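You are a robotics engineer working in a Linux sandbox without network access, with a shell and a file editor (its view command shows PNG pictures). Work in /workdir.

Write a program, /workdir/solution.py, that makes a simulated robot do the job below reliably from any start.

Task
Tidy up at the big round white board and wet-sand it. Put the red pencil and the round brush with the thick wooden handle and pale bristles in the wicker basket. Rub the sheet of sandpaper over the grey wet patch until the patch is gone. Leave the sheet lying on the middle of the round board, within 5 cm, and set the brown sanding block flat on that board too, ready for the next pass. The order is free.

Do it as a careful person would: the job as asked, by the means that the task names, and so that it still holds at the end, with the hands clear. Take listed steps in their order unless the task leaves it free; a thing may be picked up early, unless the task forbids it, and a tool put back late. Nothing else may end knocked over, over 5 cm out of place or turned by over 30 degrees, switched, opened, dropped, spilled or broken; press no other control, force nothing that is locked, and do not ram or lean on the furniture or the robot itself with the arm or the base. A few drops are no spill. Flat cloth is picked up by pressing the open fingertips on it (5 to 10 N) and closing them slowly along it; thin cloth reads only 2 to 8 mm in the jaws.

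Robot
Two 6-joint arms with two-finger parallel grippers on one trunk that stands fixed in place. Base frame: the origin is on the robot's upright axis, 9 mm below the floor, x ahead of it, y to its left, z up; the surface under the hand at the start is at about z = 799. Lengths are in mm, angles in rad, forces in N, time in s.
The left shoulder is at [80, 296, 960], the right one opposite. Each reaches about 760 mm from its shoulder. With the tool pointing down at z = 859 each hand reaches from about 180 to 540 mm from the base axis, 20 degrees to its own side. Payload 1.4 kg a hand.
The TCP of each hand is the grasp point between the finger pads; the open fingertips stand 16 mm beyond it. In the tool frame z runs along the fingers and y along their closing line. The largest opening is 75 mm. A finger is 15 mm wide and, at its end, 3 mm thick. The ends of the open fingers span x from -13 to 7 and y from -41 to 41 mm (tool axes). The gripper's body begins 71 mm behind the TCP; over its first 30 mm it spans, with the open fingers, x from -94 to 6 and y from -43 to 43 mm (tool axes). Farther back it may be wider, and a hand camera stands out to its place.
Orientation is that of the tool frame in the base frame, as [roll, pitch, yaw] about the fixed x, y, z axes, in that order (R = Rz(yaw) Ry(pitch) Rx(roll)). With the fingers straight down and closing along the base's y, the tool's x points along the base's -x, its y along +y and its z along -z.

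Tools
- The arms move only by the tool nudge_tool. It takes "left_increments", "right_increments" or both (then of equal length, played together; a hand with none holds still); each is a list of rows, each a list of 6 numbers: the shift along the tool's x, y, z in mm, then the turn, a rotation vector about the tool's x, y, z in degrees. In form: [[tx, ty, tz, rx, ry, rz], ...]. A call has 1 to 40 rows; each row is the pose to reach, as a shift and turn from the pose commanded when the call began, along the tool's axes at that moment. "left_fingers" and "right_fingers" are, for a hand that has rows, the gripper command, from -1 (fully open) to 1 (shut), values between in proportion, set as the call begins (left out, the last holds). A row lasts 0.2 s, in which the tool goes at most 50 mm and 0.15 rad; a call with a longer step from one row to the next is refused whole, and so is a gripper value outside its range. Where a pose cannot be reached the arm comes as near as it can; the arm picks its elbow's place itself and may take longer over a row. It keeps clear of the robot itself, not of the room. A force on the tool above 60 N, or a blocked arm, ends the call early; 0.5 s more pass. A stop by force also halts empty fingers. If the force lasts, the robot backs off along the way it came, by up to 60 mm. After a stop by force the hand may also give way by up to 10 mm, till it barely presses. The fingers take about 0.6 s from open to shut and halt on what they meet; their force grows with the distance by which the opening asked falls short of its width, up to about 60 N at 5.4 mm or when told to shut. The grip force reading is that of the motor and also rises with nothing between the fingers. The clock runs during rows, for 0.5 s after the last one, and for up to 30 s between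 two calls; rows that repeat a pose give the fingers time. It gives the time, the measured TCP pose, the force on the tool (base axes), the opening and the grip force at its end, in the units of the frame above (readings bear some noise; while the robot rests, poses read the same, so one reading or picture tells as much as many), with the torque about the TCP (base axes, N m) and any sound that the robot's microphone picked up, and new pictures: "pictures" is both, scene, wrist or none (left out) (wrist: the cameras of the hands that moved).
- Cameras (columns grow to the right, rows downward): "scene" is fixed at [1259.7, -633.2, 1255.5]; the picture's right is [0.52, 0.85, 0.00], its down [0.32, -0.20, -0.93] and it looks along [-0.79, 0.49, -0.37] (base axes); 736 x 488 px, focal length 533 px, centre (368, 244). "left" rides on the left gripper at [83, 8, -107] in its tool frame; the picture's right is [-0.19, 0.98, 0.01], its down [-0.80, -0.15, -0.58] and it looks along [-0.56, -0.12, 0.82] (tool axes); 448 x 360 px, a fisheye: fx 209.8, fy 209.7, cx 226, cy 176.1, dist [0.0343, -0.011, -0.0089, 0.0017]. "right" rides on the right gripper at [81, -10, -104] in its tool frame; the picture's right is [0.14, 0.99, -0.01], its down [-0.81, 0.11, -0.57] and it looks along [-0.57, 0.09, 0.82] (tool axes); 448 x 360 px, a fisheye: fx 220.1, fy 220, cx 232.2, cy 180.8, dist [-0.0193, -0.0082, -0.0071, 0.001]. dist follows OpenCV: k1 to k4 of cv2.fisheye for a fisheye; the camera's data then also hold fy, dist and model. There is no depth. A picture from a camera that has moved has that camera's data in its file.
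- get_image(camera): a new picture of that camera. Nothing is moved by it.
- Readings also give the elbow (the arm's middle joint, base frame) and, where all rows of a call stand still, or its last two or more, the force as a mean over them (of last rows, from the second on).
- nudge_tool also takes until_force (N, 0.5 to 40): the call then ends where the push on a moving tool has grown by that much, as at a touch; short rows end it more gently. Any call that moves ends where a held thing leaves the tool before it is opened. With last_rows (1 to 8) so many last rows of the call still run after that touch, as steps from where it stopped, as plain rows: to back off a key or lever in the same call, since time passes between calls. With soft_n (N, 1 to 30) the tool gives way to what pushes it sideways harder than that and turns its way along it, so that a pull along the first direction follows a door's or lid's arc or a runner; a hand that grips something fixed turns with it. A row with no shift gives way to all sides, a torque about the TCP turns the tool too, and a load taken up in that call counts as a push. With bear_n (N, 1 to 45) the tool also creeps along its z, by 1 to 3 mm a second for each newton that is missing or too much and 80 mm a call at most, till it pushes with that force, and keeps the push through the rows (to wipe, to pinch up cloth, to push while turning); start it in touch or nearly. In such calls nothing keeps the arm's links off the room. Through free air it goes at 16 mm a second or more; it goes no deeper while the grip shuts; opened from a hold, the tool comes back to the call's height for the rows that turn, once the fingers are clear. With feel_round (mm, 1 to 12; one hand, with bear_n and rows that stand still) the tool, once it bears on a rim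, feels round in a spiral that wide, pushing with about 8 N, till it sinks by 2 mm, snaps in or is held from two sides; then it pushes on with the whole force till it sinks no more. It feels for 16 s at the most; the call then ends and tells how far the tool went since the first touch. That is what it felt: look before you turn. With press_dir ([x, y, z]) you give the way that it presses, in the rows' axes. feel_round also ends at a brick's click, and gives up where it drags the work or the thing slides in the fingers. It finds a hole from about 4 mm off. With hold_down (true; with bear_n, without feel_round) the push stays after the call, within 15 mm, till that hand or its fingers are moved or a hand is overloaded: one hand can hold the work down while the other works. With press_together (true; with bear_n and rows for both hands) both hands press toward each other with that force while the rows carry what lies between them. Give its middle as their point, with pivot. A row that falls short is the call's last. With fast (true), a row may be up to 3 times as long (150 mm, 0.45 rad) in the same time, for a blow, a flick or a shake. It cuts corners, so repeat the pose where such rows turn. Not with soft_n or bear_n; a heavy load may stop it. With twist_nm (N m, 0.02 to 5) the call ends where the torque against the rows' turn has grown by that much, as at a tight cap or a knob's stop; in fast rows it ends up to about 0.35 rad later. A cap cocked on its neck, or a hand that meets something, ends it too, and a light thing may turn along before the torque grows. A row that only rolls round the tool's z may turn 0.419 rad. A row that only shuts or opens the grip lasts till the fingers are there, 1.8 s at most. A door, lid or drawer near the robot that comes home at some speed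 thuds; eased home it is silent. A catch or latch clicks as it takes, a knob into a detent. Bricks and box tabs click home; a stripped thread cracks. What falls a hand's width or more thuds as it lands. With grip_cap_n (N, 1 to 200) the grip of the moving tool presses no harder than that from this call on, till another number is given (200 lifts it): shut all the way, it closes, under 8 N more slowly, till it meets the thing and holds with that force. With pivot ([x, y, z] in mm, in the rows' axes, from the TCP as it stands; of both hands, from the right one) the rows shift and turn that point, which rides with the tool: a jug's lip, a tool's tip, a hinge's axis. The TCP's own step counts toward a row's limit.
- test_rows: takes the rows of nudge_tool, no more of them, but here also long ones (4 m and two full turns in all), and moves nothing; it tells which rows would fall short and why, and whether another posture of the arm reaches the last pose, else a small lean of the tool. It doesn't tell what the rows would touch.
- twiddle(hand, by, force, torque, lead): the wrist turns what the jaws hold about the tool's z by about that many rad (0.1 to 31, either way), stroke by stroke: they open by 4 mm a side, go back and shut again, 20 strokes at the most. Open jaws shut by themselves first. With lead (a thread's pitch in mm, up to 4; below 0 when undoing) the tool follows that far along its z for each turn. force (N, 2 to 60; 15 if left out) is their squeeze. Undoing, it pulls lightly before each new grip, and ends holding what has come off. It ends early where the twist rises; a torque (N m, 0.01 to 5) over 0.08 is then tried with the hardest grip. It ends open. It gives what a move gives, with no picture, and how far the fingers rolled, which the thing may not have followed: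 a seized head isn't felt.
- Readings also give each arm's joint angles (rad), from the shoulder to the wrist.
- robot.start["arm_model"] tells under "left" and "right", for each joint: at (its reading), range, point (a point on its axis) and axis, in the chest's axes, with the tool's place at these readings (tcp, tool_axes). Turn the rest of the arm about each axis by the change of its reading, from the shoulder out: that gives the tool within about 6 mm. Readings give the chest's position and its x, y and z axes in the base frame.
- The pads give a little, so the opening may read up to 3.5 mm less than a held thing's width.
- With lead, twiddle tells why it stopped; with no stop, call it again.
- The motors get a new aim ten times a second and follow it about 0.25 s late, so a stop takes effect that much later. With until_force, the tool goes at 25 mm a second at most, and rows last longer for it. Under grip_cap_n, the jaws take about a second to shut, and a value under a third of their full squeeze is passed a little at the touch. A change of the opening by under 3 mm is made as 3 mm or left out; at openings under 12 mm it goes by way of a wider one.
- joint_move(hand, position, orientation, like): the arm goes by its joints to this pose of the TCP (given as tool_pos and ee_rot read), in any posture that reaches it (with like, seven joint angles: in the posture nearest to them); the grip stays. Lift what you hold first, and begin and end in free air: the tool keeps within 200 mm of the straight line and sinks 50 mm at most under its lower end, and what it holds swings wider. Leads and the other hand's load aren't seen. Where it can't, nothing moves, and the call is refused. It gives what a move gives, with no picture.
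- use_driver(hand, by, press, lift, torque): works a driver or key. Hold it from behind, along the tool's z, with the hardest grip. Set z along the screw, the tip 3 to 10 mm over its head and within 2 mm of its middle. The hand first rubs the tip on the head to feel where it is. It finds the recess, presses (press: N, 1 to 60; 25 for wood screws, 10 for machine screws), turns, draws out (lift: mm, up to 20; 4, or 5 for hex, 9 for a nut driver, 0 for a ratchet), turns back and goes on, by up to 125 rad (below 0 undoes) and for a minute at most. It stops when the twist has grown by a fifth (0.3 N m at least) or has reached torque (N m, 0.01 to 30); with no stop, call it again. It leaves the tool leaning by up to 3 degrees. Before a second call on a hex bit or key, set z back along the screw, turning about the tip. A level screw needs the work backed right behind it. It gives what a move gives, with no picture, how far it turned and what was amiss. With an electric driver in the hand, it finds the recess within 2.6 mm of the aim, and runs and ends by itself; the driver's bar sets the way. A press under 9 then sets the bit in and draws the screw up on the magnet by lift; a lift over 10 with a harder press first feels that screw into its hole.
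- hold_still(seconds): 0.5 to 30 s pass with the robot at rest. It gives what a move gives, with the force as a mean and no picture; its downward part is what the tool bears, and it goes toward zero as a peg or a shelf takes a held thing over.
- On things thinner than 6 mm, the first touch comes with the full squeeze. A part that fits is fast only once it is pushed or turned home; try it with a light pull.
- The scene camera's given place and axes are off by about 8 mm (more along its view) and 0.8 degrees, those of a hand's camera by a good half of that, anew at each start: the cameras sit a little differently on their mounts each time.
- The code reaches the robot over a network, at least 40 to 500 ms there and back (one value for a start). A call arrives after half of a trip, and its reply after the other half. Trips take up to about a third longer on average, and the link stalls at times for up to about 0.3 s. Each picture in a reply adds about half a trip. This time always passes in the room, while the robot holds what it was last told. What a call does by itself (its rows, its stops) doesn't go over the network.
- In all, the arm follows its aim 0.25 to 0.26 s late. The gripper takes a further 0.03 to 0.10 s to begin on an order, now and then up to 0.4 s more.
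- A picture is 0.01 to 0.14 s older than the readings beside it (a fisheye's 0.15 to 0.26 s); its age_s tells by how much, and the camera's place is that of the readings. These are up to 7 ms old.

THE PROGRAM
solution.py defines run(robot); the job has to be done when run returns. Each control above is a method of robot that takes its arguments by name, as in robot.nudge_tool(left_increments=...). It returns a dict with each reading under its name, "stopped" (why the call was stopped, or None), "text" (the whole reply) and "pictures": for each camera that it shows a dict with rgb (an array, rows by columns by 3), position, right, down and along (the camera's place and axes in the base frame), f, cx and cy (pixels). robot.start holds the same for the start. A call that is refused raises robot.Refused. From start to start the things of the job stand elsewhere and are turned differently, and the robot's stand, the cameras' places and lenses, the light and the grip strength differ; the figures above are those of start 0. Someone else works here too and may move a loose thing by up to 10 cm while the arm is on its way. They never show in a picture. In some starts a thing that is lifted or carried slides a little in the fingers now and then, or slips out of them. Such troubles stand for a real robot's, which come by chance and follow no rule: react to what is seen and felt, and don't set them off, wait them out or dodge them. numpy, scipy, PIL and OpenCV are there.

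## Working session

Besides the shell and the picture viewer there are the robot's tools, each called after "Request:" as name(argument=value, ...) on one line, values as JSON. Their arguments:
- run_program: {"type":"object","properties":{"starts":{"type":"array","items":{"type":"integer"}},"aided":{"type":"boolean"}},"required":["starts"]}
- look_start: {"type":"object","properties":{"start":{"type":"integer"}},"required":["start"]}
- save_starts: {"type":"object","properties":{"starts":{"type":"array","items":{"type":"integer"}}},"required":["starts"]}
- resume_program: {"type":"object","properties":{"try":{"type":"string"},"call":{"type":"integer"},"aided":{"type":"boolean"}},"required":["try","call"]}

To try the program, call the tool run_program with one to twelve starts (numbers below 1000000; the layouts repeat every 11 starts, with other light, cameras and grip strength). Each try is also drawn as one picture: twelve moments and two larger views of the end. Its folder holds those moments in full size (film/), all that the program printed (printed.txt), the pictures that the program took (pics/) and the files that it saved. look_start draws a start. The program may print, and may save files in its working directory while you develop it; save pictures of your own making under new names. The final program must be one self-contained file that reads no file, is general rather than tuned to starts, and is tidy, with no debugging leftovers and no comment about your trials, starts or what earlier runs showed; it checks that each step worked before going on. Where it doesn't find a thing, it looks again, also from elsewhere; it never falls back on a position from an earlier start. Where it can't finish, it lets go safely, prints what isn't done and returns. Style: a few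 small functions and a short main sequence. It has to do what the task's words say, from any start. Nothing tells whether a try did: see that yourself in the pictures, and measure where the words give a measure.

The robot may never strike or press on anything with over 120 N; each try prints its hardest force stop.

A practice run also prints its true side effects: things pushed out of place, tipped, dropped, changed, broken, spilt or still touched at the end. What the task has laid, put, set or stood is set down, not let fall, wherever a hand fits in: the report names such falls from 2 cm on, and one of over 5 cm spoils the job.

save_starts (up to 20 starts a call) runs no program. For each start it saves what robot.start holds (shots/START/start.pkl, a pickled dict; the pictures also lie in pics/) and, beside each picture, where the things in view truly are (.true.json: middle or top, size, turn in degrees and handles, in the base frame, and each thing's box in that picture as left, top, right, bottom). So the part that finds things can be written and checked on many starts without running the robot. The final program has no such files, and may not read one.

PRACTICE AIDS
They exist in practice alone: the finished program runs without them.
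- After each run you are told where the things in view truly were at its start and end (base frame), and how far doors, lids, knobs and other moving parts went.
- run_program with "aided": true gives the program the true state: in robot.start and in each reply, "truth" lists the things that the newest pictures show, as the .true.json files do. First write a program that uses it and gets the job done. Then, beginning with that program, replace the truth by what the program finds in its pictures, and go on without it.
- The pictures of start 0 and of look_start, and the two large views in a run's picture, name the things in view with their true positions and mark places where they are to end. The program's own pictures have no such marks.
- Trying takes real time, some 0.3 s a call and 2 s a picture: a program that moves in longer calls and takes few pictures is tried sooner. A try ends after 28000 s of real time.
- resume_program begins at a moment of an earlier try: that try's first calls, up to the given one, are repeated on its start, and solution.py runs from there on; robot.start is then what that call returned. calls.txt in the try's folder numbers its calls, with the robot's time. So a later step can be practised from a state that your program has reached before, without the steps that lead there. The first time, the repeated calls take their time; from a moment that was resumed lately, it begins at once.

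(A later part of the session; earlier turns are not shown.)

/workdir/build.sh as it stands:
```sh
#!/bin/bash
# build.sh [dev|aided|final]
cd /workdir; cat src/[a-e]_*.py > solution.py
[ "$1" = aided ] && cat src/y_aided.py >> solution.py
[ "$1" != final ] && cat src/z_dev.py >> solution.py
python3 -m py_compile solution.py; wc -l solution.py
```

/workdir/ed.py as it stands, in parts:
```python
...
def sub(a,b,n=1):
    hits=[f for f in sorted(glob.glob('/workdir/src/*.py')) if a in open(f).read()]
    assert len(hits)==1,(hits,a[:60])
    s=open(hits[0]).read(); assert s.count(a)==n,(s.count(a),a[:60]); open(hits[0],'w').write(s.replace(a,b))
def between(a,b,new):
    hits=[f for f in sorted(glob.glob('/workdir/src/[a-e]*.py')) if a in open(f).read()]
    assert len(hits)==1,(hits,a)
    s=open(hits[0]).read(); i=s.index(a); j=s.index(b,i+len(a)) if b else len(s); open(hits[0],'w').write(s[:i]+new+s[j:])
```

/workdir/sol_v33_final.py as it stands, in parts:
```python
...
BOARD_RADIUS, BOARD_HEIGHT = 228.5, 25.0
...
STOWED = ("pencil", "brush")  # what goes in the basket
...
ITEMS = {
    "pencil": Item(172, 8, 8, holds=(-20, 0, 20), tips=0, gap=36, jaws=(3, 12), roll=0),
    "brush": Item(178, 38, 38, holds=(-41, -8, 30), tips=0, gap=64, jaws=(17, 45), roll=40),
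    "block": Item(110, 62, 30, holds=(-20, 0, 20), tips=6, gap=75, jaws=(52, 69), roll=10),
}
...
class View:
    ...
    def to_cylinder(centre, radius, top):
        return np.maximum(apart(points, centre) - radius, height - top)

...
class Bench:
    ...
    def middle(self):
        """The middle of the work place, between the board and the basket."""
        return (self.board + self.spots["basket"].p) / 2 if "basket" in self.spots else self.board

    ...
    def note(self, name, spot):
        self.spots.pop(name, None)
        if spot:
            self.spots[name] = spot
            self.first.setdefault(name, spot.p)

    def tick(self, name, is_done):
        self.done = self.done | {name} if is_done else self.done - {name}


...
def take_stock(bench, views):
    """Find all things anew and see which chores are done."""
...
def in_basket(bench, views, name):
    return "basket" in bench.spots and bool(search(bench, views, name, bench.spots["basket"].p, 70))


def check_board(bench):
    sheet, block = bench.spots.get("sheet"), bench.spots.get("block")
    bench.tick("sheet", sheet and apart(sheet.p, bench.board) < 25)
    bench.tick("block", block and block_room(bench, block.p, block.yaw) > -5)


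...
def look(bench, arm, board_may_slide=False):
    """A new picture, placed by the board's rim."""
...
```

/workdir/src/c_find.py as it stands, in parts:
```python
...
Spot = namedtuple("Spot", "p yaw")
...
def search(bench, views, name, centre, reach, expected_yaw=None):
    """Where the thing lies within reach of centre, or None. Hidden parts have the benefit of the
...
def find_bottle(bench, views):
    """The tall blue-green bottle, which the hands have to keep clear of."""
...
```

```bash
cd /workdir && cat src/c_find.py src/d_plan.py
```

```text
# ---------------------------------------------------------------- finding things

Spot = namedtuple("Spot", "p yaw")
Disc = namedtuple("Disc", "p radius")

# Lowest and highest hue (degrees), strength and lightness, against the board's white.
RED = [5, 0.33, -2.4], [50, 2.0, -0.45]
WOOD = [38, 0.34, -1.5], [68, 1.1, -0.42]
STEEL = [-180, 0.0, -1.2], [180, 0.24, 0.2]
BRISTLE = [56, 0.23, -1.2], [86, 0.55, -0.1]
CORK = [55, 0.35, -1.25], [74, 0.72, -0.22]
PAPER = [55, 0.18, -1.1], [85, 0.55, -0.08]
WICKER = [25, 0.18, -2.6], [68, 1.0, -0.9]

# How each thing looks from above. level: height of its outline over the support; middle: height
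# of its middle; inset: how far from the outline colours are compared; least: the poorest fit
# that counts; outline: one half of it, as runs of a colour along corners (length, width).
Look = namedtuple("Look", "level middle inset least outline")
HALF_CIRCLE = heading(np.linspace(np.pi, 0, 41))[:, :2]
LOOKS = {
    "basket": Look(92, 45, 5, 0.45, [(WICKER, BASKET_RADIUS * HALF_CIRCLE)]),
    "pencil": Look(4, 4, 4, 0.42, [(RED, [(-66, 4), (0, 4)]), (RED, [(0, 4), (66, 4)])]),
    "brush": Look(19, 19, 6, 0.42, [(WOOD, [(-89, 0), (-84, 10), (-66, 16), (-45, 16)]),
                                    (WOOD, [(-45, 16), (-12, 12), (6, 16)]),
                                    (STEEL, [(11, 19), (37, 19)]),
                                    (BRISTLE, [(44, 19), (86, 18), (89, 0)])]),
    "block": Look(30, 15, 4, 0.42, [(CORK, [(-55, 0), (-55, 31), (0, 31)]),
                                    (CORK, [(0, 31), (55, 31), (55, 0)])]),
    "sheet": Look(0, 0, 5, 0.45, [(PAPER, [(-70, 0), (-70, 57), (0, 57)]),
                                  (PAPER, [(0, 57), (70, 57), (70, 0)])]),
}
CELL = 2.0


def top_view(bench, views, points, fill=1):
    """Redness, yellowness and lightness at a grid of points; NaN where no view shows them.
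    The basket is left out, unless the grid is about it. Bright gaps under fill cells are closed."""
    total, weights, basket = 0, 0, bench.spots.get("basket")
    for view in views:
        clear, at, rays = view.clear.copy(), view.pixels(points), view.eye - points
        if basket and apart(points.mean((0, 1)), basket.p) > 1:
            foot, around = basket.p - UP * LOOKS["basket"].middle, heading(np.linspace(0, 6.3, 40))
            wall = np.vstack([foot + around * r * 1.14 + UP * (z + 8) for r, z in BASKET_WALL])
            cv2.fillConvexPoly(clear, cv2.convexHull(view.pixels(wall).astype(np.int32)), 0)
        weight = sample(clear, at) * (rays[..., 2] / np.linalg.norm(rays, axis=-1)) ** 12
        total = total + weight[..., None] * sample(view.rgb / view.white, at)
        weights = weights + weight
    mosaic = blur(total, 0.6) / (blur(weights, 0.6)[..., None] + 1e-12)
    red, green, blue = np.log(ndimage.grey_opening(mosaic, (fill, fill, 1)) + 0.02).T
    colours = np.array([red - green, (red + green) / 2 - blue, green], np.float32).T
    return np.where(weights[..., None] > 1e-7, colours, np.float32(np.nan))


def likeness(colours, bounds):
    """From 0 to 1: how nearly the colours lie within these bounds."""
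    redness, yellowness, lightness = np.moveaxis(colours, -1, 0)
    strength = np.hypot(redness, yellowness)
    shades = np.dstack([np.degrees(np.arctan2(yellowness, redness)), strength, lightness])
    amiss = (shades - np.clip(shades, *bounds)) * [1, 1, 0.5]
    amiss[..., 0] = np.radians(amiss[..., 0]) * strength
    return (1 / (1 + (amiss ** 2).sum(-1) / 0.04 ** 2)).astype(np.float32)


def probes(corners, inset):
    """Points just inside and just outside a run of an outline, as complex numbers."""
    corners, pairs = np.array(corners) @ [1, 1j], []
    for a, b in zip(corners, corners[1:]):
        count = max(round(abs(b - a) / (2 * inset)), 1)
        for share in (np.arange(count) + 0.5) / count:
            pairs.append(a + (b - a) * (share + np.array([-1j, 1j]) * inset / abs(b - a)))
    return np.array(pairs, np.complex64).T


def contrast(name, step):
    """How much a step in colour speaks for the thing's edge."""
    if name == "pencil":
        return np.maximum(step[..., 0], 0)
    return np.sqrt(step ** 2 @ np.array([1, 1, 0.25], np.float32))


def fit(name, colours, runs, poses, unseen):
    """From 0 to 1: how well all runs show at each pose (x, y from the grid's middle, yaw).
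    unseen: what a hidden part counts at each pose."""
    x, y, yaw, unseen = np.c_[poses, unseen].astype(np.float32).T[..., None]
    turned, product = np.exp(1j * yaw), 1
    for alike, pairs in runs:
        at = (pairs[:, None] * turned + (x + 1j * y)) * np.float32(1 / CELL)
        inner, outer = np.stack([at.real, at.imag], -1) + len(colours) // 2
        edge = contrast(name, sample(colours, inner) - sample(colours, outer))
        sharpness = np.where(np.isnan(edge), unseen, edge / (edge + 0.12))
        product = product * (np.fmin(sample(alike, inner), 1) * sharpness).mean(1)
    return product ** (1 / len(runs))


def search(bench, views, name, centre, reach, expected_yaw=None):
    """Where the thing lies within reach of centre, or None. Hidden parts have the benefit of the
    doubt under the basket's rim and, if the thing is expected at centre, there."""
    look, runs = LOOKS[name], []
    points = level_grid(centre, reach + 150, CELL)
    points[..., 2] = bench.support(points, name) + look.level
    colours = top_view(bench, views, points, fill=9 if name == "basket" else 1)
    for bounds, corners in look.outline:
        alike, pairs = likeness(colours, bounds), probes(corners, look.inset)
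        runs += [(alike, pairs), (alike, pairs.conj())]
    step = np.array([5, 5, np.radians(7.5)])
    places = level_grid(0 * UP, reach, step[0])
    near_colour = ndimage.maximum_filter(np.nan_to_num(runs[0][0]), 15)
    hopeful = sample(near_colour, places / CELL + len(colours) // 2) > 0.5
    places = places[hopeful & (apart(places, 0) < reach) | (apart(places, 0) < 30)]
    yaws = np.arange({"basket": 1, "brush": 48}.get(name, 24)) * step[2]
    poses = (places + yaws[:, None, None] * UP).reshape(-1, 3)
    for _ in range(5):
        stray, unseen = apart(poses, 0) / 12, np.full(len(poses), 0.15)
        if name in ITEMS and "basket" in bench.spots:
            unseen[apart(centre + poses, bench.spots["basket"].p) < 200] = 0.33
        if expected_yaw is not None:
            stray = np.hypot(apart(poses, 0), 60 * np.sin(poses[:, 2] - expected_yaw))
            unseen += (0.45 - unseen) * np.exp(-(stray / 30) ** 4)
        fits = np.concatenate([fit(name, colours, runs, poses[i:i + 4000], unseen[i:i + 4000])
                               for i in range(0, len(poses), 4000)])
        rank = fits * (1 - 0.003 * np.clip(stray, 10, 50))
        best, step = poses[np.argsort(-rank)[:120]], step / 2
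        poses = (best[:, None] + np.c_[(*choices(*[[-1, 0, 1]] * 3),)] * step).reshape(-1, 3)
    p, yaw = centre + best[0] * [1, 1, 0], best[0, 2]
    p[2] = bench.support(p, name) + look.middle
    if name == "brush":  # seen aslant, the colours on its round back seem shifted along it
        slant = min(((view.eye - p) / (view.eye - p)[2] for view in views), key=np.linalg.norm)
        p += (16 * slant @ heading(yaw) - 5) * heading(yaw)
    return Spot(p, yaw) if fits.max() > look.least else None


def find_bottle(bench, views):
    """The tall blue-green bottle, which the hands have to keep clear of."""
    score = 1
    for height in (15, 115):
        points = level_grid(bench.board + UP * (height - BOARD_HEIGHT), 900, 5)
        score = score * (top_view(bench, views, points)[..., 0] < -0.25)
    score = blur(score.astype(np.float32), 4)
    return Spot(points.reshape(-1, 3)[score.argmax()], 0.0) if score.max() > 0.2 else None


def wet_marks(bench, view, points, closely):
    """At which points the view shows the board, and at which it shows it wet: with a dark mark
    that is broad or bluish or, where it looks closely, with any grey speck."""
    colours = top_view(bench, [view], points)
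    shown = ~np.isnan(colours[..., 0])
    redness, yellowness, lightness = cv2.split(blur(np.nan_to_num(colours), 1.0))
    bare = shown & (redness + yellowness < 0.16) & (lightness > -0.9)
    bare = ndimage.minimum_filter(bare & (apart(points, bench.board) < BOARD_RADIUS - 10), 11)
    darker = bare & (ndimage.black_tophat(lightness, 90) > 0.15)
    bluer = ndimage.black_tophat(redness.clip(max=0.02), 90) > 0.05
    specks = bare & (ndimage.black_tophat(lightness, 24) > 0.055)
    pools = ndimage.grey_opening(darker, 21) | ndimage.grey_opening(darker & bluer, 7)
    return shown, pools | ndimage.binary_opening(closely & (darker | specks))


def find_patch(bench, views, margin):
    """A disc round the largest wet mark on the board and those near it, or None if it is clean.
    Specks count up to the margin from where the patch was, but not in the block's shade."""
    points, zone = level_grid(bench.board, BOARD_RADIUS + 40, 1), bench.wet_zone
    beyond = apart(points, bench.board + zone.p) - zone.radius if zone else np.inf
    lit = "block" not in bench.spots or apart(points, bench.spots["block"].p) > 100
    shown, wet = np.any([wet_marks(bench, view, points, lit & (beyond < margin))
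                         for view in views], 0)
    if zone and shown[beyond < 12].mean() < 0.75:
        raise Trouble("the place of the patch is not in view")
    blobs, count = ndimage.label(wet)
    if not count:
        return None
    middle = points[blobs == np.bincount(blobs[wet]).argmax()].mean(0)
    marks = points[wet][apart(points[wet], middle) < 40 + apart(points[wet], middle).min()]
    (x, y), radius = cv2.minEnclosingCircle(marks[:, :2].astype(np.float32))
    return Disc(np.array([x, y, bench.board[2]]), radius)


# ---------------------------------------------------------------- planning

# way: the line along which the hand comes and goes, per mm of height; item: how the fingers take
# hold; draw: None, or the shift by which they only draw the thing along.
Grasp = namedtuple("Grasp", "cost p R pitch way item draw")
Load = namedtuple("Load", "name grasp centre")  # centre: the held thing's, in the tool frame
CRAMPED = 9  # the cost of a grasp from which on it may pay to draw the thing elsewhere first


def hand_balls(gap):
    """Balls (x, y, z, radius in the tool frame) that cover the hand but for its fingertips."""
    finger = np.array([[-3, 3, -15, 9], [-3, 8, -35, 10], [-3, 13, -56, 12], [-45, 13, -56, 12],
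                       [-31, 2, -9, 8], [-49, 6, -26, 8], [-68, 10, -43, 9], [-87, 15, -61, 9]])
    finger = finger + [0, gap / 2, 0, 0]
    half = np.r_[finger, [[-8, 29, -85, 16], [-44, 29, -85, 16], [-80, 29, -85, 16]]]
    camera = [[90, 0, -114, 27], [35, 0, -120, 10]]
    wrist = [[-44, 0, -125, 34], [-44, 0, -170, 58]]
    return np.r_[half, half * [1, -1, 1, 1], camera, wrist]


def load_balls(load):
    item = ITEMS[load.name]
    spread = np.linspace(-1, 1, 7)[:, None] * (item.length - item.width) / 2
    axis = downward(0.0, load.grasp.pitch)[0]
    return np.c_[load.centre + spread * axis, np.full(7, item.width / 2)]


def footprint(name):
    """Points over the thing's length and width, as balls of no size."""
    along, across = choices(np.linspace(-0.5, 0.5, 7), [-0.5, 0, 0.5])
    return np.c_[along * ITEMS[name].length, across * ITEMS[name].width, np.zeros((len(along), 2))]


def to_segment(points, a, b):
    share = np.clip((points - a) @ (b - a) / ((b - a) @ (b - a)), 0, 1)
    return np.linalg.norm(points - a - share[..., None] * (b - a), axis=-1)


def clearance(bench, p, R, balls, but=None):
    """For each pose, the least gap between the balls and the known things."""
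    points = p[..., None, :] + balls[:, :3] @ np.swapaxes(R, -1, -2)
    height = points[..., 2] - bench.table()

    def to_cylinder(centre, radius, top):
        return np.maximum(apart(points, centre) - radius, height - top)

    gaps = [height, to_cylinder(bench.board, BOARD_RADIUS, BOARD_HEIGHT)]
    for name, spot in bench.spots.items():
        if name == "basket":
            gaps.append(to_segment(np.stack([apart(points, spot.p), height], -1), *BASKET_WALL) - 8)
        elif name == "bottle":
            gaps.append(to_cylinder(spot.p, 45, 190))
        elif name in ITEMS and name != but:
            half = heading(spot.yaw) * (ITEMS[name].length - ITEMS[name].width) / 2
            gaps.append(to_segment(points, spot.p - half, spot.p + half) - ITEMS[name].width / 2)
    return (np.min(gaps, 0) - balls[:, 3]).min(-1)


def awkwardness(bench, arm, path, R, name, gap):
    """Cost of poses at the end of a path: lean, nearness to things and to the joints' ends."""
    room = clearance(bench, np.array(path), R, hand_balls(gap), but=name).min(0)
    spare = leeway(arm.exact(path[-1], R))
    faults = [np.arccos(np.clip(-R[..., 2, 2], -1, 1)) / 0.35, (18 - room) / 8, (4 - room) / 2,
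              (0.3 - spare) / 0.15]
    return np.where((spare > 0.08) & (room > -15), (np.maximum(faults, 0) ** 2).sum(0), np.inf)


def choices(*ranges):
    return [values.ravel() for values in np.meshgrid(*ranges, indexing="ij")]


def plan_release(bench, arm, name, pitch, centre):
    """Cost and hand pose for setting down a thing held at this pitch, with its middle at centre
    in the tool frame: the block on a free part of the board, the others in the basket."""
    yaws = np.radians(np.arange(0, 360, 15))
    if name == "block":
        yaw, around, out = choices(yaws, yaws, [135, 150, 165])
        R = downward(yaw, pitch)
        goal = bench.board + heading(around) * out[:, None] + UP * ITEMS[name].height / 2
        room = block_room(bench, goal, yaw)
        cost = np.where(room > 5, (np.maximum(35 - room, 0) / 10) ** 2, np.inf)
    else:
        yaw, roll, short = choices(yaws, np.radians(np.arange(-40, 41, 10)), [0, 15, 30])
        R = downward(yaw, pitch, roll)
        basket = bench.spot("basket").p
        back = np.clip(bench.first["basket"] - basket, -8, 8)  # a load nudges the light basket
        goal = basket + back - heading(arm.bearing(basket)) * short[:, None]
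        goal[:, 2] = bench.table() + 24 + ITEMS[name].height / 2
        lengthwise = short * np.cos(yaw - arm.bearing(basket))
        cost = (short / 20) ** 2 + (lengthwise / 12) ** 2
    p = goal - R @ centre
    cost = cost + awkwardness(bench, arm, [p], R, name, ITEMS[name].gap - 10)
    return cost.min(), p[cost.argmin()], R[cost.argmin()]


def block_room(bench, goal, yaw):
    """How far the block, lying there, keeps from the board's rim, its middle and other things."""
    outline = goal[..., None, :] + footprint("block")[:, :3] @ turn("Z", -yaw)
    from_middle = apart(outline, bench.board)
    room = np.minimum(BOARD_RADIUS - from_middle, from_middle - 85)
    for name, radius in (("sheet", 90), ("patch", 120), ("pencil", 90), ("brush", 90)):
        if name in bench.spots:
            room = np.minimum(room, apart(outline, bench.spots[name].p) - radius)
    if bench.wet_zone:
        room = np.minimum(room, apart(outline - bench.board, bench.wet_zone.p) - 40)
    return room.min(-1)


def best_holds(bench, arm, name, item, spot, like=None):
    """The handiest holds on the thing at this spot, best first; turned nearly as like, if given."""
    flip, pitch, roll, slide = choices([0, np.pi], np.radians(np.arange(-20, 41, 5)),
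                                       np.radians(np.arange(-item.roll, item.roll + 1, 5)),
                                       item.holds)
    R = downward(spot.yaw + flip, pitch, roll)
    aside = heading(spot.yaw + flip - np.pi / 2) * np.tan(roll)[:, None]
    hold, way = spot.p + heading(spot.yaw) * slide[:, None], UP + aside
    tips = np.c_[(*choices([-10, 7], np.array([-0.5, 0.5]) * np.mean(item.jaws), [16]),)]
    lowest = (R[:, 2] @ tips.T).min(1)
    p = hold + R[..., 2] * ((item.tips - item.height / 2 - lowest) / R[:, 2, 2])[:, None]
    cost = awkwardness(bench, arm, [p + 110 * way, p + 45 * way, p], R, name, item.gap)
    cost += (slide / 22) ** 2 + (np.degrees(roll) / (item.roll + 1)) ** 2
    if item.gap > item.width:
        fingers = hold + np.multiply.outer([-1, 1], R[..., 1]) * (item.gap / 2 + 8)
        on_the_board = bench.support(fingers, name).max(0) > spot.p[2]
        cost += 12 * on_the_board + (overhang(bench, item, spot.p + 45 * aside, spot.yaw) / 6) ** 2
    if like is not None:
        cost += (Rotation.from_matrix(like.T @ R).magnitude() / 0.15).clip(0, 2) ** 2
    return [Grasp(cost[i], p[i], R[i], pitch[i], way[i], item, None) for i in np.argsort(cost)[:40]]


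def overhang(bench, item, p, yaw):
    """How far the basket's rim stands out over a thing that lies there."""
    if "basket" not in bench.spots:
        return 0
    half = heading(yaw) * (item.length - item.width) / 2
    gap = to_segment((bench.spots["basket"].p - p) * [1, 1, 0], -half, half) - item.width / 2
    return np.maximum(BASKET_RADIUS - gap, 0)


def with_release(bench, arm, name, hold, middle):
    """The hold on a thing whose middle lies there, with the cost of setting it down added."""
    release = plan_release(bench, arm, name, hold.pitch, (middle - hold.p) @ hold.R)
    return hold._replace(cost=hold.cost + release[0])


def plan_draw(bench, arm, name, like):
    """Holds on the thing's back, each with a free place nearby to draw it to."""
    item, (p, yaw) = ITEMS[name], bench.spot(name)
    on_top = item._replace(tips=item.height - 6, gap=18, jaws=18, roll=20)
    hold = best_holds(bench, arm, name, on_top, Spot(p, yaw), like)[0]
    for length, bearing in zip(*choices([40, 70], np.radians(np.arange(0, 360, 20)))):
        there = p + length * heading(bearing)
        outward = apart(there, bench.middle()) - apart(p, bench.middle())
        if clearance(bench, there, turn("Z", yaw), footprint(name), but=name) > 3:
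            then = best_holds(bench, arm, name, item, Spot(there, yaw))[0]
            cost = with_release(bench, arm, name, then, there).cost + outward / 40
            yield hold._replace(cost=CRAMPED + hold.cost + cost, draw=there - p)


def plan_grasp(bench, arm, name, like=None):
    """The handiest grasp from which the thing can also be set down or, where it lies cramped, a
    hold by which to draw it into the open."""
    spot, plans = bench.spot(name), []
    for hold in best_holds(bench, arm, name, ITEMS[name], spot, like):
        if all(plan.cost > hold.cost for plan in plans):
            plans.append(with_release(bench, arm, name, hold, spot.p))
    if all(plan.cost > CRAMPED for plan in plans):
        plans += plan_draw(bench, arm, name, like)
    return min(plans, key=lambda plan: plan.cost)


def travel(bench, arm, p, R, gap=None, pace=35.0):
    """Go to a pose in the air, rising on the way as far as is needed to pass over things."""
    here, attitude = forward(arm.base, arm.command + arm.offset)
    tips = [[-3, side * arm.opening() / 2, 8, 10] for side in (-1, 1)]
    balls = np.r_[hand_balls(max(arm.opening(), gap or 0)), tips]
    if arm.load:
        balls = np.r_[balls, load_balls(arm.load)]
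    for level in np.arange(min(here[2], p[2]), max(here[2], p[2], bench.table() + 220) + 15, 15):
        ends = [arm.joints(np.r_[at[:2], max(at[2], level)], turned)
                for at, turned in ((here, attitude), (p, R))]
        poses = forward(arm.base, np.linspace(*ends, 30) + arm.offset)
        if clearance(bench, *poses, balls).min() > 25:
            break
    arm.follow([*ends, arm.joints(p, R)], pace, gap, rest=1)
```

```bash
cd /workdir && cat src/e_steps.py; cat src/z_dev.py; cat ed.py
```

```text
# ---------------------------------------------------------------- looking round

class Bench:
    """The two arms and what is known of the things before them."""

    def __init__(self, robot):
        self.right, self.left = self.arms = Arm(robot, "right"), Arm(robot, "left")
        self.board = None  # the middle of its top
        self.first = {}  # where each thing was first seen
        self.wet_zone = None  # where the patch was first seen, from the board's middle
        self.spots, self.done, self.surveys, self.rubs = {}, set(), 0, 0

    def table(self):
        return self.board[2] - BOARD_HEIGHT

    def middle(self):
        """The middle of the work place, between the board and the basket."""
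        return (self.board + self.spots["basket"].p) / 2 if "basket" in self.spots else self.board

    def support(self, points, name):
        """Height of what the thing would rest on at these points."""
        if name == "basket":
            return self.table()
        in_basket = "basket" in self.spots and apart(points, self.spots["basket"].p) < 100
        on_board = apart(points, self.board) < BOARD_RADIUS
        return self.table() + BOARD_HEIGHT * on_board + BASKET_FLOOR * in_basket

    def spot(self, name):
        if name not in self.spots:
            raise Trouble(f"the {name} was not found")
        return self.spots[name]

    def note(self, name, spot):
        self.spots.pop(name, None)
        if spot:
            self.spots[name] = spot
            self.first.setdefault(name, spot.p)

    def tick(self, name, is_done):
        self.done = self.done | {name} if is_done else self.done - {name}


def aloft(arm, bearing, out, pitch):
    """Joint angles that hold the hand high over everything on the table."""
    p = arm.base * [1, 1, 0] + heading(bearing) * out + UP * (TABLE_GUESS + 250)
    return arm.joints(p, downward(bearing, pitch))


def rise(arm, height=TABLE_GUESS + 230):
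    """Lift the hand straight up, drawing it in where the arm is too short for that."""
    p, R = forward(arm.base, arm.command + arm.offset)
    if p[2] < height:
        inward = -heading(arm.bearing(p)) * (apart(p, arm.base) > 480) * 0.5
        lifts = np.linspace(0, height - p[2], 7)[1:]
        arm.follow([arm.joints(p + UP * lift + inward * max(lift - 60, 0), R) for lift in lifts])


def park(arm):
    resting = aloft(arm, np.sign(arm.base[1]) * 0.5, 260, 0.2)
    if abs(arm.command - resting).max() > 0.2:
        rise(arm)
        arm.follow([resting])


def sweep(arm, count):
    """Pictures from high up of all that the arm can reach; from other places for each count."""
    stops = [(42, 370, 18), (15, 280, 10)]
    if arm.side == "right":
        stops = [(-50, 330, 14), (-15, 300, 10), (15, 250, 5), (25, 420, 24), (55, 280, 10)]
    change = [(0, 0, 0), (-14, 60, 8), (7, -30, -4)][count % 3]
    for inward, out, pitch in np.add(stops, change):
        bearing = -np.sign(arm.base[1]) * np.radians(inward)
        arm.follow([aloft(arm, bearing, out, np.radians(pitch))], gap=75)
        yield arm.snap()


def survey(bench):
    """Look over the table, calibrate both arms on the board and take stock of the things."""
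    views = {}
    for arm, other in ((bench.left, bench.right), (bench.right, bench.left)):
        park(other)
        rise(arm)
        views[arm] = list(sweep(arm, bench.surveys))
        error = lens_error(views[arm])
        arm.lens_shift = arm.lens_shift + error
        for view in views[arm]:
            view.shift_lens(error)
    bench.surveys += 1
    bench.board = find_board(views[bench.right])
    for arm in bench.arms:
        arm.offset = arm.usual_offset = fit_rim(views[arm], bench.board, np.zeros(6),
                                                (0.04, 10, 0.1), (30, 20, 12, 8, 5))[0]
        for view in views[arm]:
            view.white = arm.white = board_white(view, bench.board, arm.white)
    bench.first.setdefault("board", bench.board)
    take_stock(bench, views[bench.right] + views[bench.left])
    check_patch(bench, views[bench.right], margin=12)


def take_stock(bench, views):
    """Find all things anew and see which chores are done."""
    bench.spots = {}
    bench.note("basket", search(bench, views, "basket", bench.board, 700))
    for name in ("sheet", *ITEMS):
        if name in STOWED and (name in bench.done or in_basket(bench, views, name)):
            bench.done.add(name)
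        else:
            bench.note(name, search(bench, views, name, bench.middle(), 520))
    bench.note("bottle", find_bottle(bench, views))
    check_board(bench)


def in_basket(bench, views, name):
    return "basket" in bench.spots and bool(search(bench, views, name, bench.spots["basket"].p, 70))


def check_board(bench):
    sheet, block = bench.spots.get("sheet"), bench.spots.get("block")
    bench.tick("sheet", sheet and apart(sheet.p, bench.board) < 25)
    bench.tick("block", block and block_room(bench, block.p, block.yaw) > -5)


def check_patch(bench, views, margin):
    """Note what is left of the patch. It counts as gone only if it was seen before."""
    patch = find_patch(bench, views, margin)
    if patch and patch.radius > 12 and not bench.wet_zone:
        bench.wet_zone = Disc(patch.p - bench.board, patch.radius)
    bench.note("patch", bench.wet_zone and patch)
    bench.tick("patch", bench.wet_zone and not patch)


def look(bench, arm, board_may_slide=False):
    """A new picture, placed by the board's rim."""
    view = arm.snap()
    if board_may_slide:
        arm.offset, bench.board = fit_rim([view], bench.board, arm.usual_offset,
                                          (0.01, 3, [15, 15, 0.01]), (40, 24, 12, 6, 4))
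    else:
        arm.offset, _ = fit_rim([view], bench.board, arm.usual_offset, (0.01, 3, 0.1), (12, 6, 4))
    view.white = arm.white = board_white(view, bench.board, arm.white)
    return view


def refind(bench, view, name):
    """Find the thing again near where it was. Tells how far it is from there."""
    before = bench.spot(name)
    bench.note(name, search(bench, [view], name, before.p, 140, before.yaw))
    return apart(before.p, bench.spot(name).p)


def look_down_on(bench, arm, p):
    """A picture of this place on the board from two hands' widths above it."""
    bearing = arm.bearing(p)
    out = np.clip(apart(p, arm.base) - 100, 200, 430)
    over = np.r_[(arm.base + heading(bearing) * out)[:2], bench.board[2] + 150]
    travel(bench, arm, over, downward(bearing, 0.25))
    return look(bench, arm, board_may_slide=True)


# ---------------------------------------------------------------- carrying

def holding(arm):
    narrowest, widest = ITEMS[arm.load.name].jaws
    return narrowest < arm.opening() < widest


def home_in(bench, arm, name):
    """Come down over the thing, looking and planning anew, till it lies where the hand aims."""
    grasp, near = plan_grasp(bench, arm, name), False
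    for _ in range(8):
        cost, p, R, _, way, item, _ = grasp
        if not np.isfinite(cost):
            raise Trouble(f"no way to grasp the {name}")
        if near:
            arm.follow([arm.joints(p + way * (item.height - item.tips + 22), R)], 15, item.gap)
        else:
            travel(bench, arm, p + way * 70 - R[:, 2] * 60, R, gap=ITEMS[name].gap)
        refind(bench, look(bench, arm), name)
        grasp = plan_grasp(bench, arm, name, like=R)
        along, across, _ = abs((grasp.p - p) @ R)
        turned = Rotation.from_matrix(R.T @ grasp.R).magnitude()
        same_hold = grasp.item == item and np.isfinite(grasp.cost)
        if near and same_hold and along < 45 and across < 12 and turned < 0.2:
            return grasp
        near = along < 60 and across < 30 and turned < 0.4
    raise Trouble(f"could not line up with the {name}")


def draw_out(bench, arm, name, hold):
    """Set the fingertips on the thing's back and draw it along."""
    arm.settle(hold.p + hold.way * 22, hold.R, 3)
    if arm.sink(hold.p - hold.way * 15, hold.R, hold.way, give=3) > 35:
        raise Trouble(f"the fingers did not get on the {name}")
    drag(arm, [arm.pose()[0] + hold.draw], 3.0, hold.R)
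    arm.follow([arm.joints(arm.pose()[0] + hold.way * 60, hold.R)], pace=12)
    p, yaw = bench.spot(name)
    bench.note(name, Spot(p + hold.draw, yaw))


def pick(bench, arm, name, grasp):
    """Grip the thing and lift it a little. If it slides in the fingers, set it back."""
    _, p, R, _, way, item, _ = grasp
    lower_tip = abs(R[2, 1]) * (item.gap - np.mean(item.jaws)) / 2
    above = item.height - item.tips + lower_tip + 12
    arm.settle(p + way * above, R, (item.gap - item.width) / 6)
    below = 0 if item.tips else 20
    if arm.sink(p - way * below, R, way) - below > 23 - item.tips + lower_tip:
        raise Trouble(f"the fingers did not get down beside the {name}")
    arm.grip(0)
    (here, attitude), width = arm.pose(), arm.opening()
    arm.load = Load(name, grasp, (bench.spots.pop(name).p - here) @ attitude * [1, 0, 1])
    if holding(arm):
        arm.follow([arm.joints(p + way * 45, R)], pace=12)
        if arm.opening() > 0.8 * width:
            return
    if holding(arm):
        arm.sink(here, R, way)
    let_go(arm)
    raise Trouble(f"the fingers got no firm hold on the {name}")


def fetch(bench, arm, name):
    """Pick the thing up, after drawing it into the open if need be."""
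    for _ in range(3):
        grasp = home_in(bench, arm, name)
        if grasp.draw is None:
            return pick(bench, arm, name, grasp)
        draw_out(bench, arm, name, grasp)
    raise Trouble(f"the {name} still lies cramped")


def deliver(bench, arm):
    """Carry the load over its place, look whether that is still the place, and set it down."""
    name, grasp, centre = arm.load
    guide, height = ("basket", 105) if name in STOWED else ("sheet", 50)
    for _ in range(4):
        cost, p, R = plan_release(bench, arm, name, grasp.pitch, centre)
        if not np.isfinite(cost):
            break
        travel(bench, arm, p + UP * height, R, pace=25)
        if guide not in bench.spots or refind(bench, look(bench, arm), guide) < 20:
            return set_down(arm, p, R, height)
    raise Trouble(f"no place to set the {name} down")


def set_down(arm, p, R, height):
    """Lower the load from this height over p till it rests, and let go. Tells where it lies."""
    arm.follow([arm.joints(p + UP * lift, R) for lift in (height, 45, 25)], pace=12)
    arm.sink(p - UP * 35, R, give=7)
    if not holding(arm):
        raise Trouble(f"the {arm.load.name} slipped out of the fingers")
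    spot = Spot(p + R @ arm.load.centre, np.arctan2(-R[0, 1], R[1, 1]))
    let_go(arm)
    return spot


def let_go(arm):
    arm.follow([arm.pushing(arm.read(), -UP)], pace=10)
    arm.grip(arm.opening() + 16)
    arm.load = None
    p, R = forward(arm.base, arm.command + arm.offset)
    arm.follow([arm.joints(p + UP * 40, R)], pace=10)
    rise(arm, p[2] + 120)


def clear_hands(bench):
    """Put back what is still held, and lift both hands."""
    for arm in bench.arms:
        if arm.load and holding(arm):
            grasp = arm.load.grasp
            travel(bench, arm, grasp.p + UP * 50, grasp.R, pace=25)
            set_down(arm, grasp.p, grasp.R, 50)
        arm.load = None
        rise(arm)


def carry(bench, name):
    """Bring a thing to its place with the handier arm, and see that it lies there."""
    arm, other = sorted(bench.arms, key=lambda arm: plan_grasp(bench, arm, name).cost
                        + 3 * (arm is bench.left))
    park(other)
    fetch(bench, arm, name)
    spot, view = deliver(bench, arm), look(bench, arm)
    if name in STOWED:
        refind(bench, view, "basket")
        bench.tick(name, in_basket(bench, [view], name))
    else:
        bench.note(name, spot)
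        refind(bench, view, name)
        check_board(bench)


# ---------------------------------------------------------------- sanding

LEAN = 0.22  # of the fingers, so that one edge of their tips bites on the sheet
FRICTION = 0.7  # of the sheet on the board
MOST_RUBS = 4  # more might wear through the paint


def press_on_sheet(bench, arm):
    """Set the shut fingertips on the middle of the sheet."""
    height = 130
    for _ in range(6):
        p = bench.spot("sheet").p
        R = forward(arm.base, arm.joints(p, downward(arm.bearing(p), LEAN), 0.15) + arm.offset)[1]
        if height < 0:
            arm.settle(p + UP * 32, R, 5)
            if arm.sink(p - UP * 10, R) > 45:
                break
            return
        travel(bench, arm, p + UP * height, R, gap=0)
        if refind(bench, look(bench, arm), "sheet") < 20:
            height -= 80
    raise Trouble("the fingers did not get on the sheet")


def drag(arm, corners, press, R=None):
    """Slide the pressed fingertips along these corners, making up for the joints' give."""
    def pressing(p, way):
        q = arm.joints(p, downward(arm.bearing(p), LEAN), 0.12) if R is None else arm.joints(p, R)
        outward = max(way @ heading(arm.bearing(p)), 0)  # that way the hand tends to ride up
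        return arm.pushing(q, (press + outward) * (FRICTION * way - UP))

    at, path = arm.pose()[0], []
    for corner in corners:
        to = np.r_[corner[:2], at[2]]
        way = (to - at) / max(apart(to, at), 1)
        path += [pressing(p, way) for p in np.linspace(at, to, int(apart(to, at) / 15) + 2)]
        at = to
    arm.follow(path + [pressing(at, 0 * UP)], pace=18)


def slide_sheet(bench, arm, legs):
    """Drag the sheet along these legs, each a list of corners, and look after each. Fingers that
    have slid on the sheet are set on it anew and press more; if the board comes along, less."""
    board, centred, firm = bench.board, False, 3.5
    for corners in legs:
        if not centred:
            rise(arm, bench.board[2] + 70)
            press_on_sheet(bench, arm)
            firm = min(firm + 0.5, 5)
        press = np.interp(apart(bench.board, bench.first["board"]), [10, 28], [firm, 2.5])
        drag(arm, corners + bench.board - board, press)
        view, yaw = look(bench, arm, board_may_slide=True), bench.spot("sheet").yaw
        under_fingers = np.r_[view.p[:2], bench.board[2]]
        sheet = search(bench, [view], "sheet", under_fingers, 140, yaw)
        centred = sheet and apart(sheet.p, under_fingers) < 20
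        bench.note("sheet", sheet or Spot(under_fingers, yaw))
    rise(arm, bench.board[2] + 70)


def straight(start, end):
    """Short legs from start to end."""
    return list(np.linspace(start, end, int(apart(start, end) / 55) + 2)[1:, None])


def strokes(patch, board, bearing):
    """Legs of close back-and-forth strokes over the patch, short of the board's rim. They run
    across the arm's bearing, the way in which the soft arm presses most evenly."""
    radius, corners = max(patch.radius + 14, 26), []
    for i, out in enumerate(np.arange(3 - radius, radius, 4)):
        half = np.sqrt(radius ** 2 - out ** 2) * (-1) ** i
        corners += [[out, -half, 0], [out, half, 0]]
    corners = patch.p - board + corners @ turn("Z", -bearing)
    corners /= np.maximum(apart(corners, 0) / (BOARD_RADIUS - 30), 1)[:, None]
    return np.split(board + corners, range(6, len(corners), 6))


def work_sheet(bench, name):
    """Rub the sheet over what is left of the patch, if that is the chore, and leave it on the
    board's middle; again and again till the chore is seen to be done."""
    arm = bench.right
    park(bench.left)
    for _ in range(3):
        at, legs = bench.spot("sheet").p, []
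        if name == "patch" and "patch" in bench.spots:
            patch, bench.rubs = bench.spots["patch"], bench.rubs + 1
            if bench.rubs > MOST_RUBS:
                raise Trouble("the patch does not come off")
            legs = straight(at, patch.p) + strokes(patch, bench.board, arm.bearing(patch.p))
            at = patch.p
        slide_sheet(bench, arm, legs + straight(at, bench.board))
        toward_patch = bench.wet_zone.p / 2 if bench.wet_zone else 0
        view = look_down_on(bench, arm, bench.board + toward_patch)
        refind(bench, view, "sheet")
        check_board(bench)
        check_patch(bench, [view], margin=75)
        if name in bench.done or name not in bench.spots:
            return


# ---------------------------------------------------------------- the job

CHORES = {
    "pencil": (carry, "put the pencil in the basket"),
    "brush": (carry, "put the round brush in the basket"),
    "patch": (work_sheet, "sand the wet patch away"),
    "sheet": (work_sheet, "leave the sheet on the middle of the board"),
    "block": (carry, "set the sanding block on the board"),
}


def do_chores(bench, tries):
    """Do the open chores that are still worth a try. Tells whether there were any."""
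    before = sum(tries.values())
    for name, (chore, wording) in CHORES.items():
        if name not in bench.done and tries[name] < 4:
            tries[name] += 1
            chore(bench, name)
            if name not in bench.done:
                raise Trouble(f"not seen to be done: {wording}")
    return sum(tries.values()) > before


def run(robot):
    bench, tries = Bench(robot), dict.fromkeys(CHORES, 0)
    for _ in range(16):
        try:
            clear_hands(bench)
            survey(bench)
            if not do_chores(bench, tries):
                break
        except Trouble as trouble:
            print("Looking again:", trouble)
    else:
        with suppress(Trouble):
            clear_hands(bench)
    for name, (_, wording) in CHORES.items():
        print("Done:" if name in bench.done else "NOT done:", wording)


# ======== development hooks
import pickle, sys, time, traceback
np.set_printoptions(precision=1, suppress=True, linewidth=200)
_OUT = open('out.txt', 'w'); _LOG = []; _TR = {}; _B = []
def say(*a): print(*a, file=_OUT, flush=True)
def _who(n=2): return '/'.join(f.name for f in traceback.extract_stack()[:-n] if f.filename.endswith('solution.py') and f.name[0] != '_' and f.name not in ('run', 'follow', '<lambda>'))
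_send = Arm.send
def _send2(s, rows, gap=None, **o):
    try: _send(s, rows, gap, **o)
    finally:
        r = s.reply
        for t in r.get('truth', []) or []: _TR[t['name']] = dict(t, t=r['t'])
        p, R = forward(s.base, s.read()); c, C = forward(s.base, rows[-1])
        extra = [x for x in r['text'].split('\n') if not x.startswith(('left_', 'right_', 'chest', 't:')) and 'allow a turn' not in x and 'pic' not in x]
        say(' ', s.side[0], _who(), 't%.0f' % r['t'], s.pose()[0], 'e', p - c, 'F', r[s.side + '_contact_force'], 'w', s.opening(), extra or '')
Arm.send = _send2
_snap = Arm.snap
def _snap2(s):
    v = _snap(s); v.n = len(_LOG)
    _LOG.append(dict(reply=s.reply, side=s.side, tag=_who(), TR=dict(_TR), view=v, usual=s.usual_offset, spots={k: tuple(x) for k, x in _B[0].spots.items()}))
    return v
Arm.snap = _snap2
_init = Bench.__init__
def _init2(s, robot):
    _init(s, robot); _B.append(s)
    for t in robot.start.get('truth', []) or []: _TR[t['name']] = dict(t, t=0)
Bench.__init__ = _init2
def _wrap(name, show):
    f = globals()[name]
    def _g(*a, **k):
        try: r = f(*a, **k)
        except Trouble as e:
            say('#', name, 'TROUBLE', e); raise
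        say('#', name, show(r, *a)); return r
    globals()[name] = _g
_wrap('fit_rim', lambda r, v, b, o, *a: f'v{v[0].n} {np.degrees(r[0])} {r[1]} shift {v[0].p - forward(v[0].base, v[0].q + o)[0]}')
_fit = fit; _FM = [0]
def fit(*a):
    r = _fit(*a); _FM[0] = r.max(); return r
_wrap('search', lambda r, b, v, n, c, reach, *a: f'{n} v{v[0].n} reach {reach} fit {_FM[0]:.2f} ' + (f'{r.p} {np.degrees(r.yaw):.0f} from centre {(r.p - c)[:2]}' if r else 'NONE'))
_wrap('find_patch', lambda r, *a: r)
_wrap('find_bottle', lambda r, *a: r)
_bw = board_white
def board_white(v, b, o):
    v.board = b; return _bw(v, b, o)
_wrap('lens_error', lambda r, *a: r)
_wrap('find_board', lambda r, *a: r)
_wrap('home_in', lambda r, b, a, n: f'{n} {a.side} cost {r.cost:.1f} {r.p} zaxis {r.R[:, 2] * 57} pitch {r.pitch * 57.3:.0f} draw {r.draw}')
_run = run
def run(robot):
    t0 = time.process_time()
    try: _run(robot)
    except Exception as e: say(traceback.format_exc()); print('CRASH', repr(e))
    finally:
        for l in _LOG:
            v = l.pop('view'); l['pose'] = (v.p, v.R, v.lens); l['board'] = getattr(v, 'board', _B[0].board)
        say('# cpu', time.process_time() - t0)
        pickle.dump(dict(start={k: v for k, v in robot.start.items() if k != 'pictures'}, views=_LOG), open('log.pkl', 'wb'))
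import glob
def sub(a,b,n=1):
    hits=[f for f in sorted(glob.glob('/workdir/src/*.py')) if a in open(f).read()]
    assert len(hits)==1,(hits,a[:60])
    s=open(hits[0]).read(); assert s.count(a)==n,(s.count(a),a[:60]); open(hits[0],'w').write(s.replace(a,b))
def between(a,b,new):
    hits=[f for f in sorted(glob.glob('/workdir/src/[a-e]*.py')) if a in open(f).read()]
    assert len(hits)==1,(hits,a)
    s=open(hits[0]).read(); i=s.index(a); j=s.index(b,i+len(a)) if b else len(s); open(hits[0],'w').write(s[:i]+new+s[j:])
```

```bash
cd /workdir && cat > e1.py <<'EOF'
from ed import *
sub('Spot = namedtuple("Spot", "p yaw")\n', 'Spot = namedtuple("Spot", "p yaw fit", defaults=[0.0])\n')
sub("    return Spot(p, yaw) if fits.max() > look.least else None", "    return Spot(p, yaw, fits.max()) if fits.max() > look.least else None")
sub("    item, (p, yaw) = ITEMS[name], bench.spot(name)", "    item, (p, yaw, _) = ITEMS[name], bench.spot(name)")
sub("    p, yaw = bench.spot(name)\n", "    p, yaw, _ = bench.spot(name)\n")
between("def take_stock(", "def check_board(", '''def take_stock(bench, views):
    """Find all things anew and see which chores are done. A thing counts as in the basket unless
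    it shows better outside; once seen in there, it may be hidden by now."""
    bench.spots = {}
    bench.note("basket", search(bench, views, "basket", bench.board, 700))
    for name in ("sheet", *ITEMS):
        bench.note(name, search(bench, views, name, bench.middle(), 520))
    for name in STOWED:
        inside = max(fit_in_basket(bench, views, name), SURE_FIT * (name in bench.done))
        bench.tick(name, inside > (bench.spots[name].fit if name in bench.spots else 0))
        if name in bench.done:
            bench.note(name, None)
    bench.note("bottle", find_bottle(bench, views))
    check_board(bench)


def fit_in_basket(bench, views, name):
    spot = "basket" in bench.spots and search(bench, views, name, bench.spots["basket"].p, 70)
    return spot.fit if spot else 0.0


''')
sub("bench.tick(name, in_basket(bench, [view], name))", "bench.tick(name, fit_in_basket(bench, [view], name) > 0)")
sub("CELL = 2.0\n", "CELL, SURE_FIT = 2.0, 0.54\n")
sub('''    """For each pose, the least gap between the balls and the known things."""''', '''    """For each pose, the least gap between the balls and the known things or the robot's trunk."""''')
sub('''    gaps = [height, to_cylinder(bench.board, BOARD_RADIUS, BOARD_HEIGHT)]
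''', '''    to_trunk = np.maximum(points[..., 0] - TRUNK_FRONT, points[..., 2] - TRUNK_TOP)
    gaps = [height, to_cylinder(bench.board, BOARD_RADIUS, BOARD_HEIGHT), to_trunk]
''')
sub('''CRAMPED = 9 ''', '''TRUNK_FRONT, TRUNK_TOP = 155.0, 860.0  # the room that the hands have to leave for the trunk
CRAMPED = 9 ''')
EOF
python3 e1.py && bash build.sh dev && cat t44.py t18.py t66.py dev.py; ls runs 2>/dev/null | tail -5; ls
```

```text
1228 solution.py
s=open('t18.py').read(); exec(s[:s.index('rng=')])
def row(b,name):
    G=[plan_grasp(b,a,name) for a in b.arms]; j=int(G[1].cost+3<G[0].cost); g=G[j]; a=b.arms[j]; s=b.spots[name]
    if g.draw is not None or not np.isfinite(g.cost): return ' | %s %s cost %5.1f %s'%(name,a.side[0],g.cost,'DRAW' if g.draw is not None else '')
    c=(s.p-g.p)@g.R; cost,p,R=plan_release(b,a,name,g.pitch,c); d=p+R@c-b.spots['basket'].p; yaw=np.arctan2(-R[0,1],R[1,1])
    room=clearance(b,p,R,hand_balls(ITEMS[name].gap-10),but=name)
    return ' | %s %s cost %4.1f rel %4.1f along %3.0f across %3.0f room %2.0f lean %2.0f pitch %3.0f'%(name,a.side[0],g.cost,cost,d@heading(yaw),d@heading(yaw+np.pi/2),room,np.degrees(np.arccos(-R[2,2])),np.degrees(g.pitch))
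for i,b in enumerate(benches()):
    if len(sys.argv)>1:
        k=b.spots['basket']; b.spots['basket']=Spot(k.p+[float(sys.argv[1]),float(sys.argv[2]),0],0); b.first['basket']=b.spots['basket'].p
    r=row(b,'pencil'); b.spots.pop('pencil'); print('%2d'%i,b.spots['basket'].p[:2].round(),r+row(b,'brush'))
__name__='x'; exec(open('t10.py').read())
def benches():
    for board,spots,off,start in pickle.load(open('my/benches.pkl','rb')):
        rb=Rb(); rb.start=start; b=Bench(rb); b.board=board; b.right.offset=off; b.spots={n:(Disc if n=='patch' else Spot)(*s) for n,s in spots.items()}; b.first={n:s.p for n,s in b.spots.items()}; yield b
rng=np.random.default_rng(0); A={n:[] for n in ITEMS}
for b in benches():
    S=dict(b.spots)
    for name in ITEMS:
        for i in range(int(sys.argv[1])):
            b.spots=dict(S)
            if name!='pencil': b.spots.pop('pencil')
            if name=='block': b.spots.pop('brush'); b.wet_zone=Disc(b.spots.pop('patch').p-b.board,40); b.spots['sheet']=Spot(b.board,0)
            if i: b.spots[name]=moved(b,name,rng)
            t=time.time(); G=[plan_grasp(b,a,name) for a in b.arms]; j=int(G[1].cost+3<G[0].cost); g=G[j]; t=time.time()-t; s=b.spots[name]
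            g0=best_holds(b,b.arms[j],name,ITEMS[name],s)[0]
            room=lambda g:min(clearance(b,g.p+g.way*h,g.R,hand_balls(g.item.gap),but=name) for h in (0,20,45,70,110))
            A[name].append((i,j,g0.cost,room(g0),g.cost,room(g),np.degrees(np.arctan(apart(g.way,0))),np.degrees(g.pitch),*(g.draw[:2] if g.draw is not None else (0,0)),apart(s.p,b.spots['basket'].p),apart(s.p,b.spots['bottle'].p),apart(s.p,b.board),*s.p[:2],t))
print('i arm cost0 room0 cost room roll pitch draw_x draw_y d_basket d_bottle d_board x y t')
for n,a in A.items():
    a=np.array(a); print(n,'unmoved'); print(a[a[:,0]==0]); m=a[a[:,0]>0]; k=(abs(m[:,8:10]).sum(1)>0)|(m[:,4]>11); print('moved',len(m),k.sum()); print(m[k].round())
exec(open('t65.py').read().split("def one(d)")[0])
def one(d):
    k=d[5:8]+'_'+d.split('start')[1]; V=loadrun(k); g=groups(V)[-1]; b=benchof(g[-1]); ST['mask']=None
    b.spots={'basket':search(b,g,'basket',b.board,700)}; out=[]; at=[]
    for n in STOWED:
        search(b,g,n,b.spots['basket'].p,70); out.append(ST['m'])
        s=search(b,g,n,b.middle(),520); out.append(ST['m']); at.append(s and s.p.round())
    return k,out,at
if __name__=='__main__':
    np.set_printoptions(precision=2)
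    R=Pool(2).map(one,sorted(sum([glob.glob('runs/%03d_start*'%int(a)) for a in sys.argv[1:]],[])))
    A=np.array([r[1] for r in R]); print('pencil in, out, brush in, out\n',np.percentile(A,[0,10,50,90,100],0))
    for k,o,at in R:
        if max(o[1::2])>0.38: print(k,np.array(o),at)
import glob,pickle,sys,time
exec(''.join(open(f).read() for f in sorted(glob.glob('/workdir/src/[a-e]_*.py'))))
from mont import mont
np.set_printoptions(precision=1,suppress=True,linewidth=200)
class Rb: pass
N={'pencil':'pencil','brush':'round wax brush','block':'sanding block','basket':'wicker basket','bottle':'spray bottle','sheet':'220-grit sandpaper'}
def rundir(k): return glob.glob('/workdir/runs/%03d_start%s'%(int(str(k).split('_')[0]),(str(k)+'_*').split('_')[1]))[0]
def loadrun(k,placed=True):
    L=pickle.load(open(rundir(k)+'/log.pkl','rb')); rb=Rb(); rb.start=L['start']; V=[]
    for i,l in enumerate(L['views']):
        a=Arm(rb,l['side']); a.reply=l['reply']; pic=l['reply']['pictures'][l['side']]
        p,R=forward(a.base,a.read()); a.lens_shift=l['pose'][2]-(pic['position']-p)@R
        v=View(a,pic)
        if placed: v.p,v.R=l['pose'][:2]; v.eye=v.p+v.R@v.lens
        v.l=l; v.n=i; v.tag=l['tag']; v.side=l['side']; v.arm=a; V.append(v)
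    return V
def rimpic(v,board=None):
    im=v.rgb[:,:,::-1].astype('uint8').copy(); board=v.l['board'] if board is None else board
    for u in v.pixels(board+BOARD_RADIUS*heading(np.linspace(0,6.28,80))): cv2.circle(im,tuple(int(round(x)) for x in u),1,(0,255,0),-1)
    im[cv2.Canny((v.clear*255).astype('uint8'),50,100)>0]=(255,100,0)
    cv2.putText(im,f"{v.n} {v.tag[-26:-5]}",(3,14),0,.5,(0,255,0),1); return im
_lr=loadrun
def loadrun(k):
    V=_lr(k); W={'left':np.full(3,220.),'right':np.full(3,220.)}
    for v in V: v.white=W[v.side]=board_white(v,v.l['board'],W[v.side])
    return V
def benchof(v):
    b=Bench.__new__(Bench); b.board=v.l['board']; b.spots={}; return b
def outl(name,s):
    c=np.concatenate([np.array(c,float) for _,c in LOOKS[name].outline]); c=np.r_[c,c[::-1]*[1,-1]]
    return s.p+np.c_[c,np.full(len(c),LOOKS[name].level-LOOKS[name].middle)]@turn('Z',-s.yaw)
def drawn(v,spots):
    im=v.rgb[:,:,::-1].astype('uint8').copy()
    for n,s in spots.items():
        if n in LOOKS:
            o=outl(n,Spot(*s)); o=np.concatenate([np.linspace(a,b,int(np.linalg.norm(a-b)/8)+2) for a,b in zip(o,np.roll(o,-1,0))])
            for u in v.pixels(o).round().astype(int): cv2.circle(im,(int(u[0]),int(u[1])),0,(0,255,0),-1)
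    cv2.putText(im,f"{v.n} {v.tag[-26:-5]}",(3,14),0,.5,(0,255,0),1); return im
RUNS=['8_0','8_1','8_2','8_5','9_10','9_11','9_12','9_16','9_3','9_6']
034_start2006
034_start2009
035_start2006
036_start2006
037_start2006
__pycache__
build.sh
cam.py
dev.py
dump.py
e1.py
ed.py
exp_drag.py
fin.py
kin.py
lib0.py
lib1.py
mont.py
my
ov.py
pics
reg.py
runs
shots
show.py
sol_v11.py
sol_v18.py
sol_v20.py
sol_v21.py
sol_v27.py
sol_v29.py
sol_v30.py
sol_v31.py
sol_v32.py
sol_v33_final.py
solution.py
src
src_v18b
src_v27
start0
t1.py
t10.py
t11.py
t12.py
t13.py
t14.py
t15.py
t16.py
t17.py
t18.py
t19.py
t2.py
t20.py
t21.py
t22.py
t23.py
t24.py
t25.py
t26.py
t27.py
t28.py
t29.py
t3.py
t30.py
t31.py
t32.py
t33.py
t34.py
t35.py
t36.py
t37.py
t38.py
t39.py
t4.py
t40.py
t41.py
t42.py
t43.py
t44.py
t45.py
t46.py
t47.py
t48.py
t49.py
t5.py
t50.py
t51.py
t6.py
t60.py
t61.py
t62.py
t63.py
t64.py
t65.py
t66.py
t7.py
t8.py
t9.py
y_aided_old.py
```

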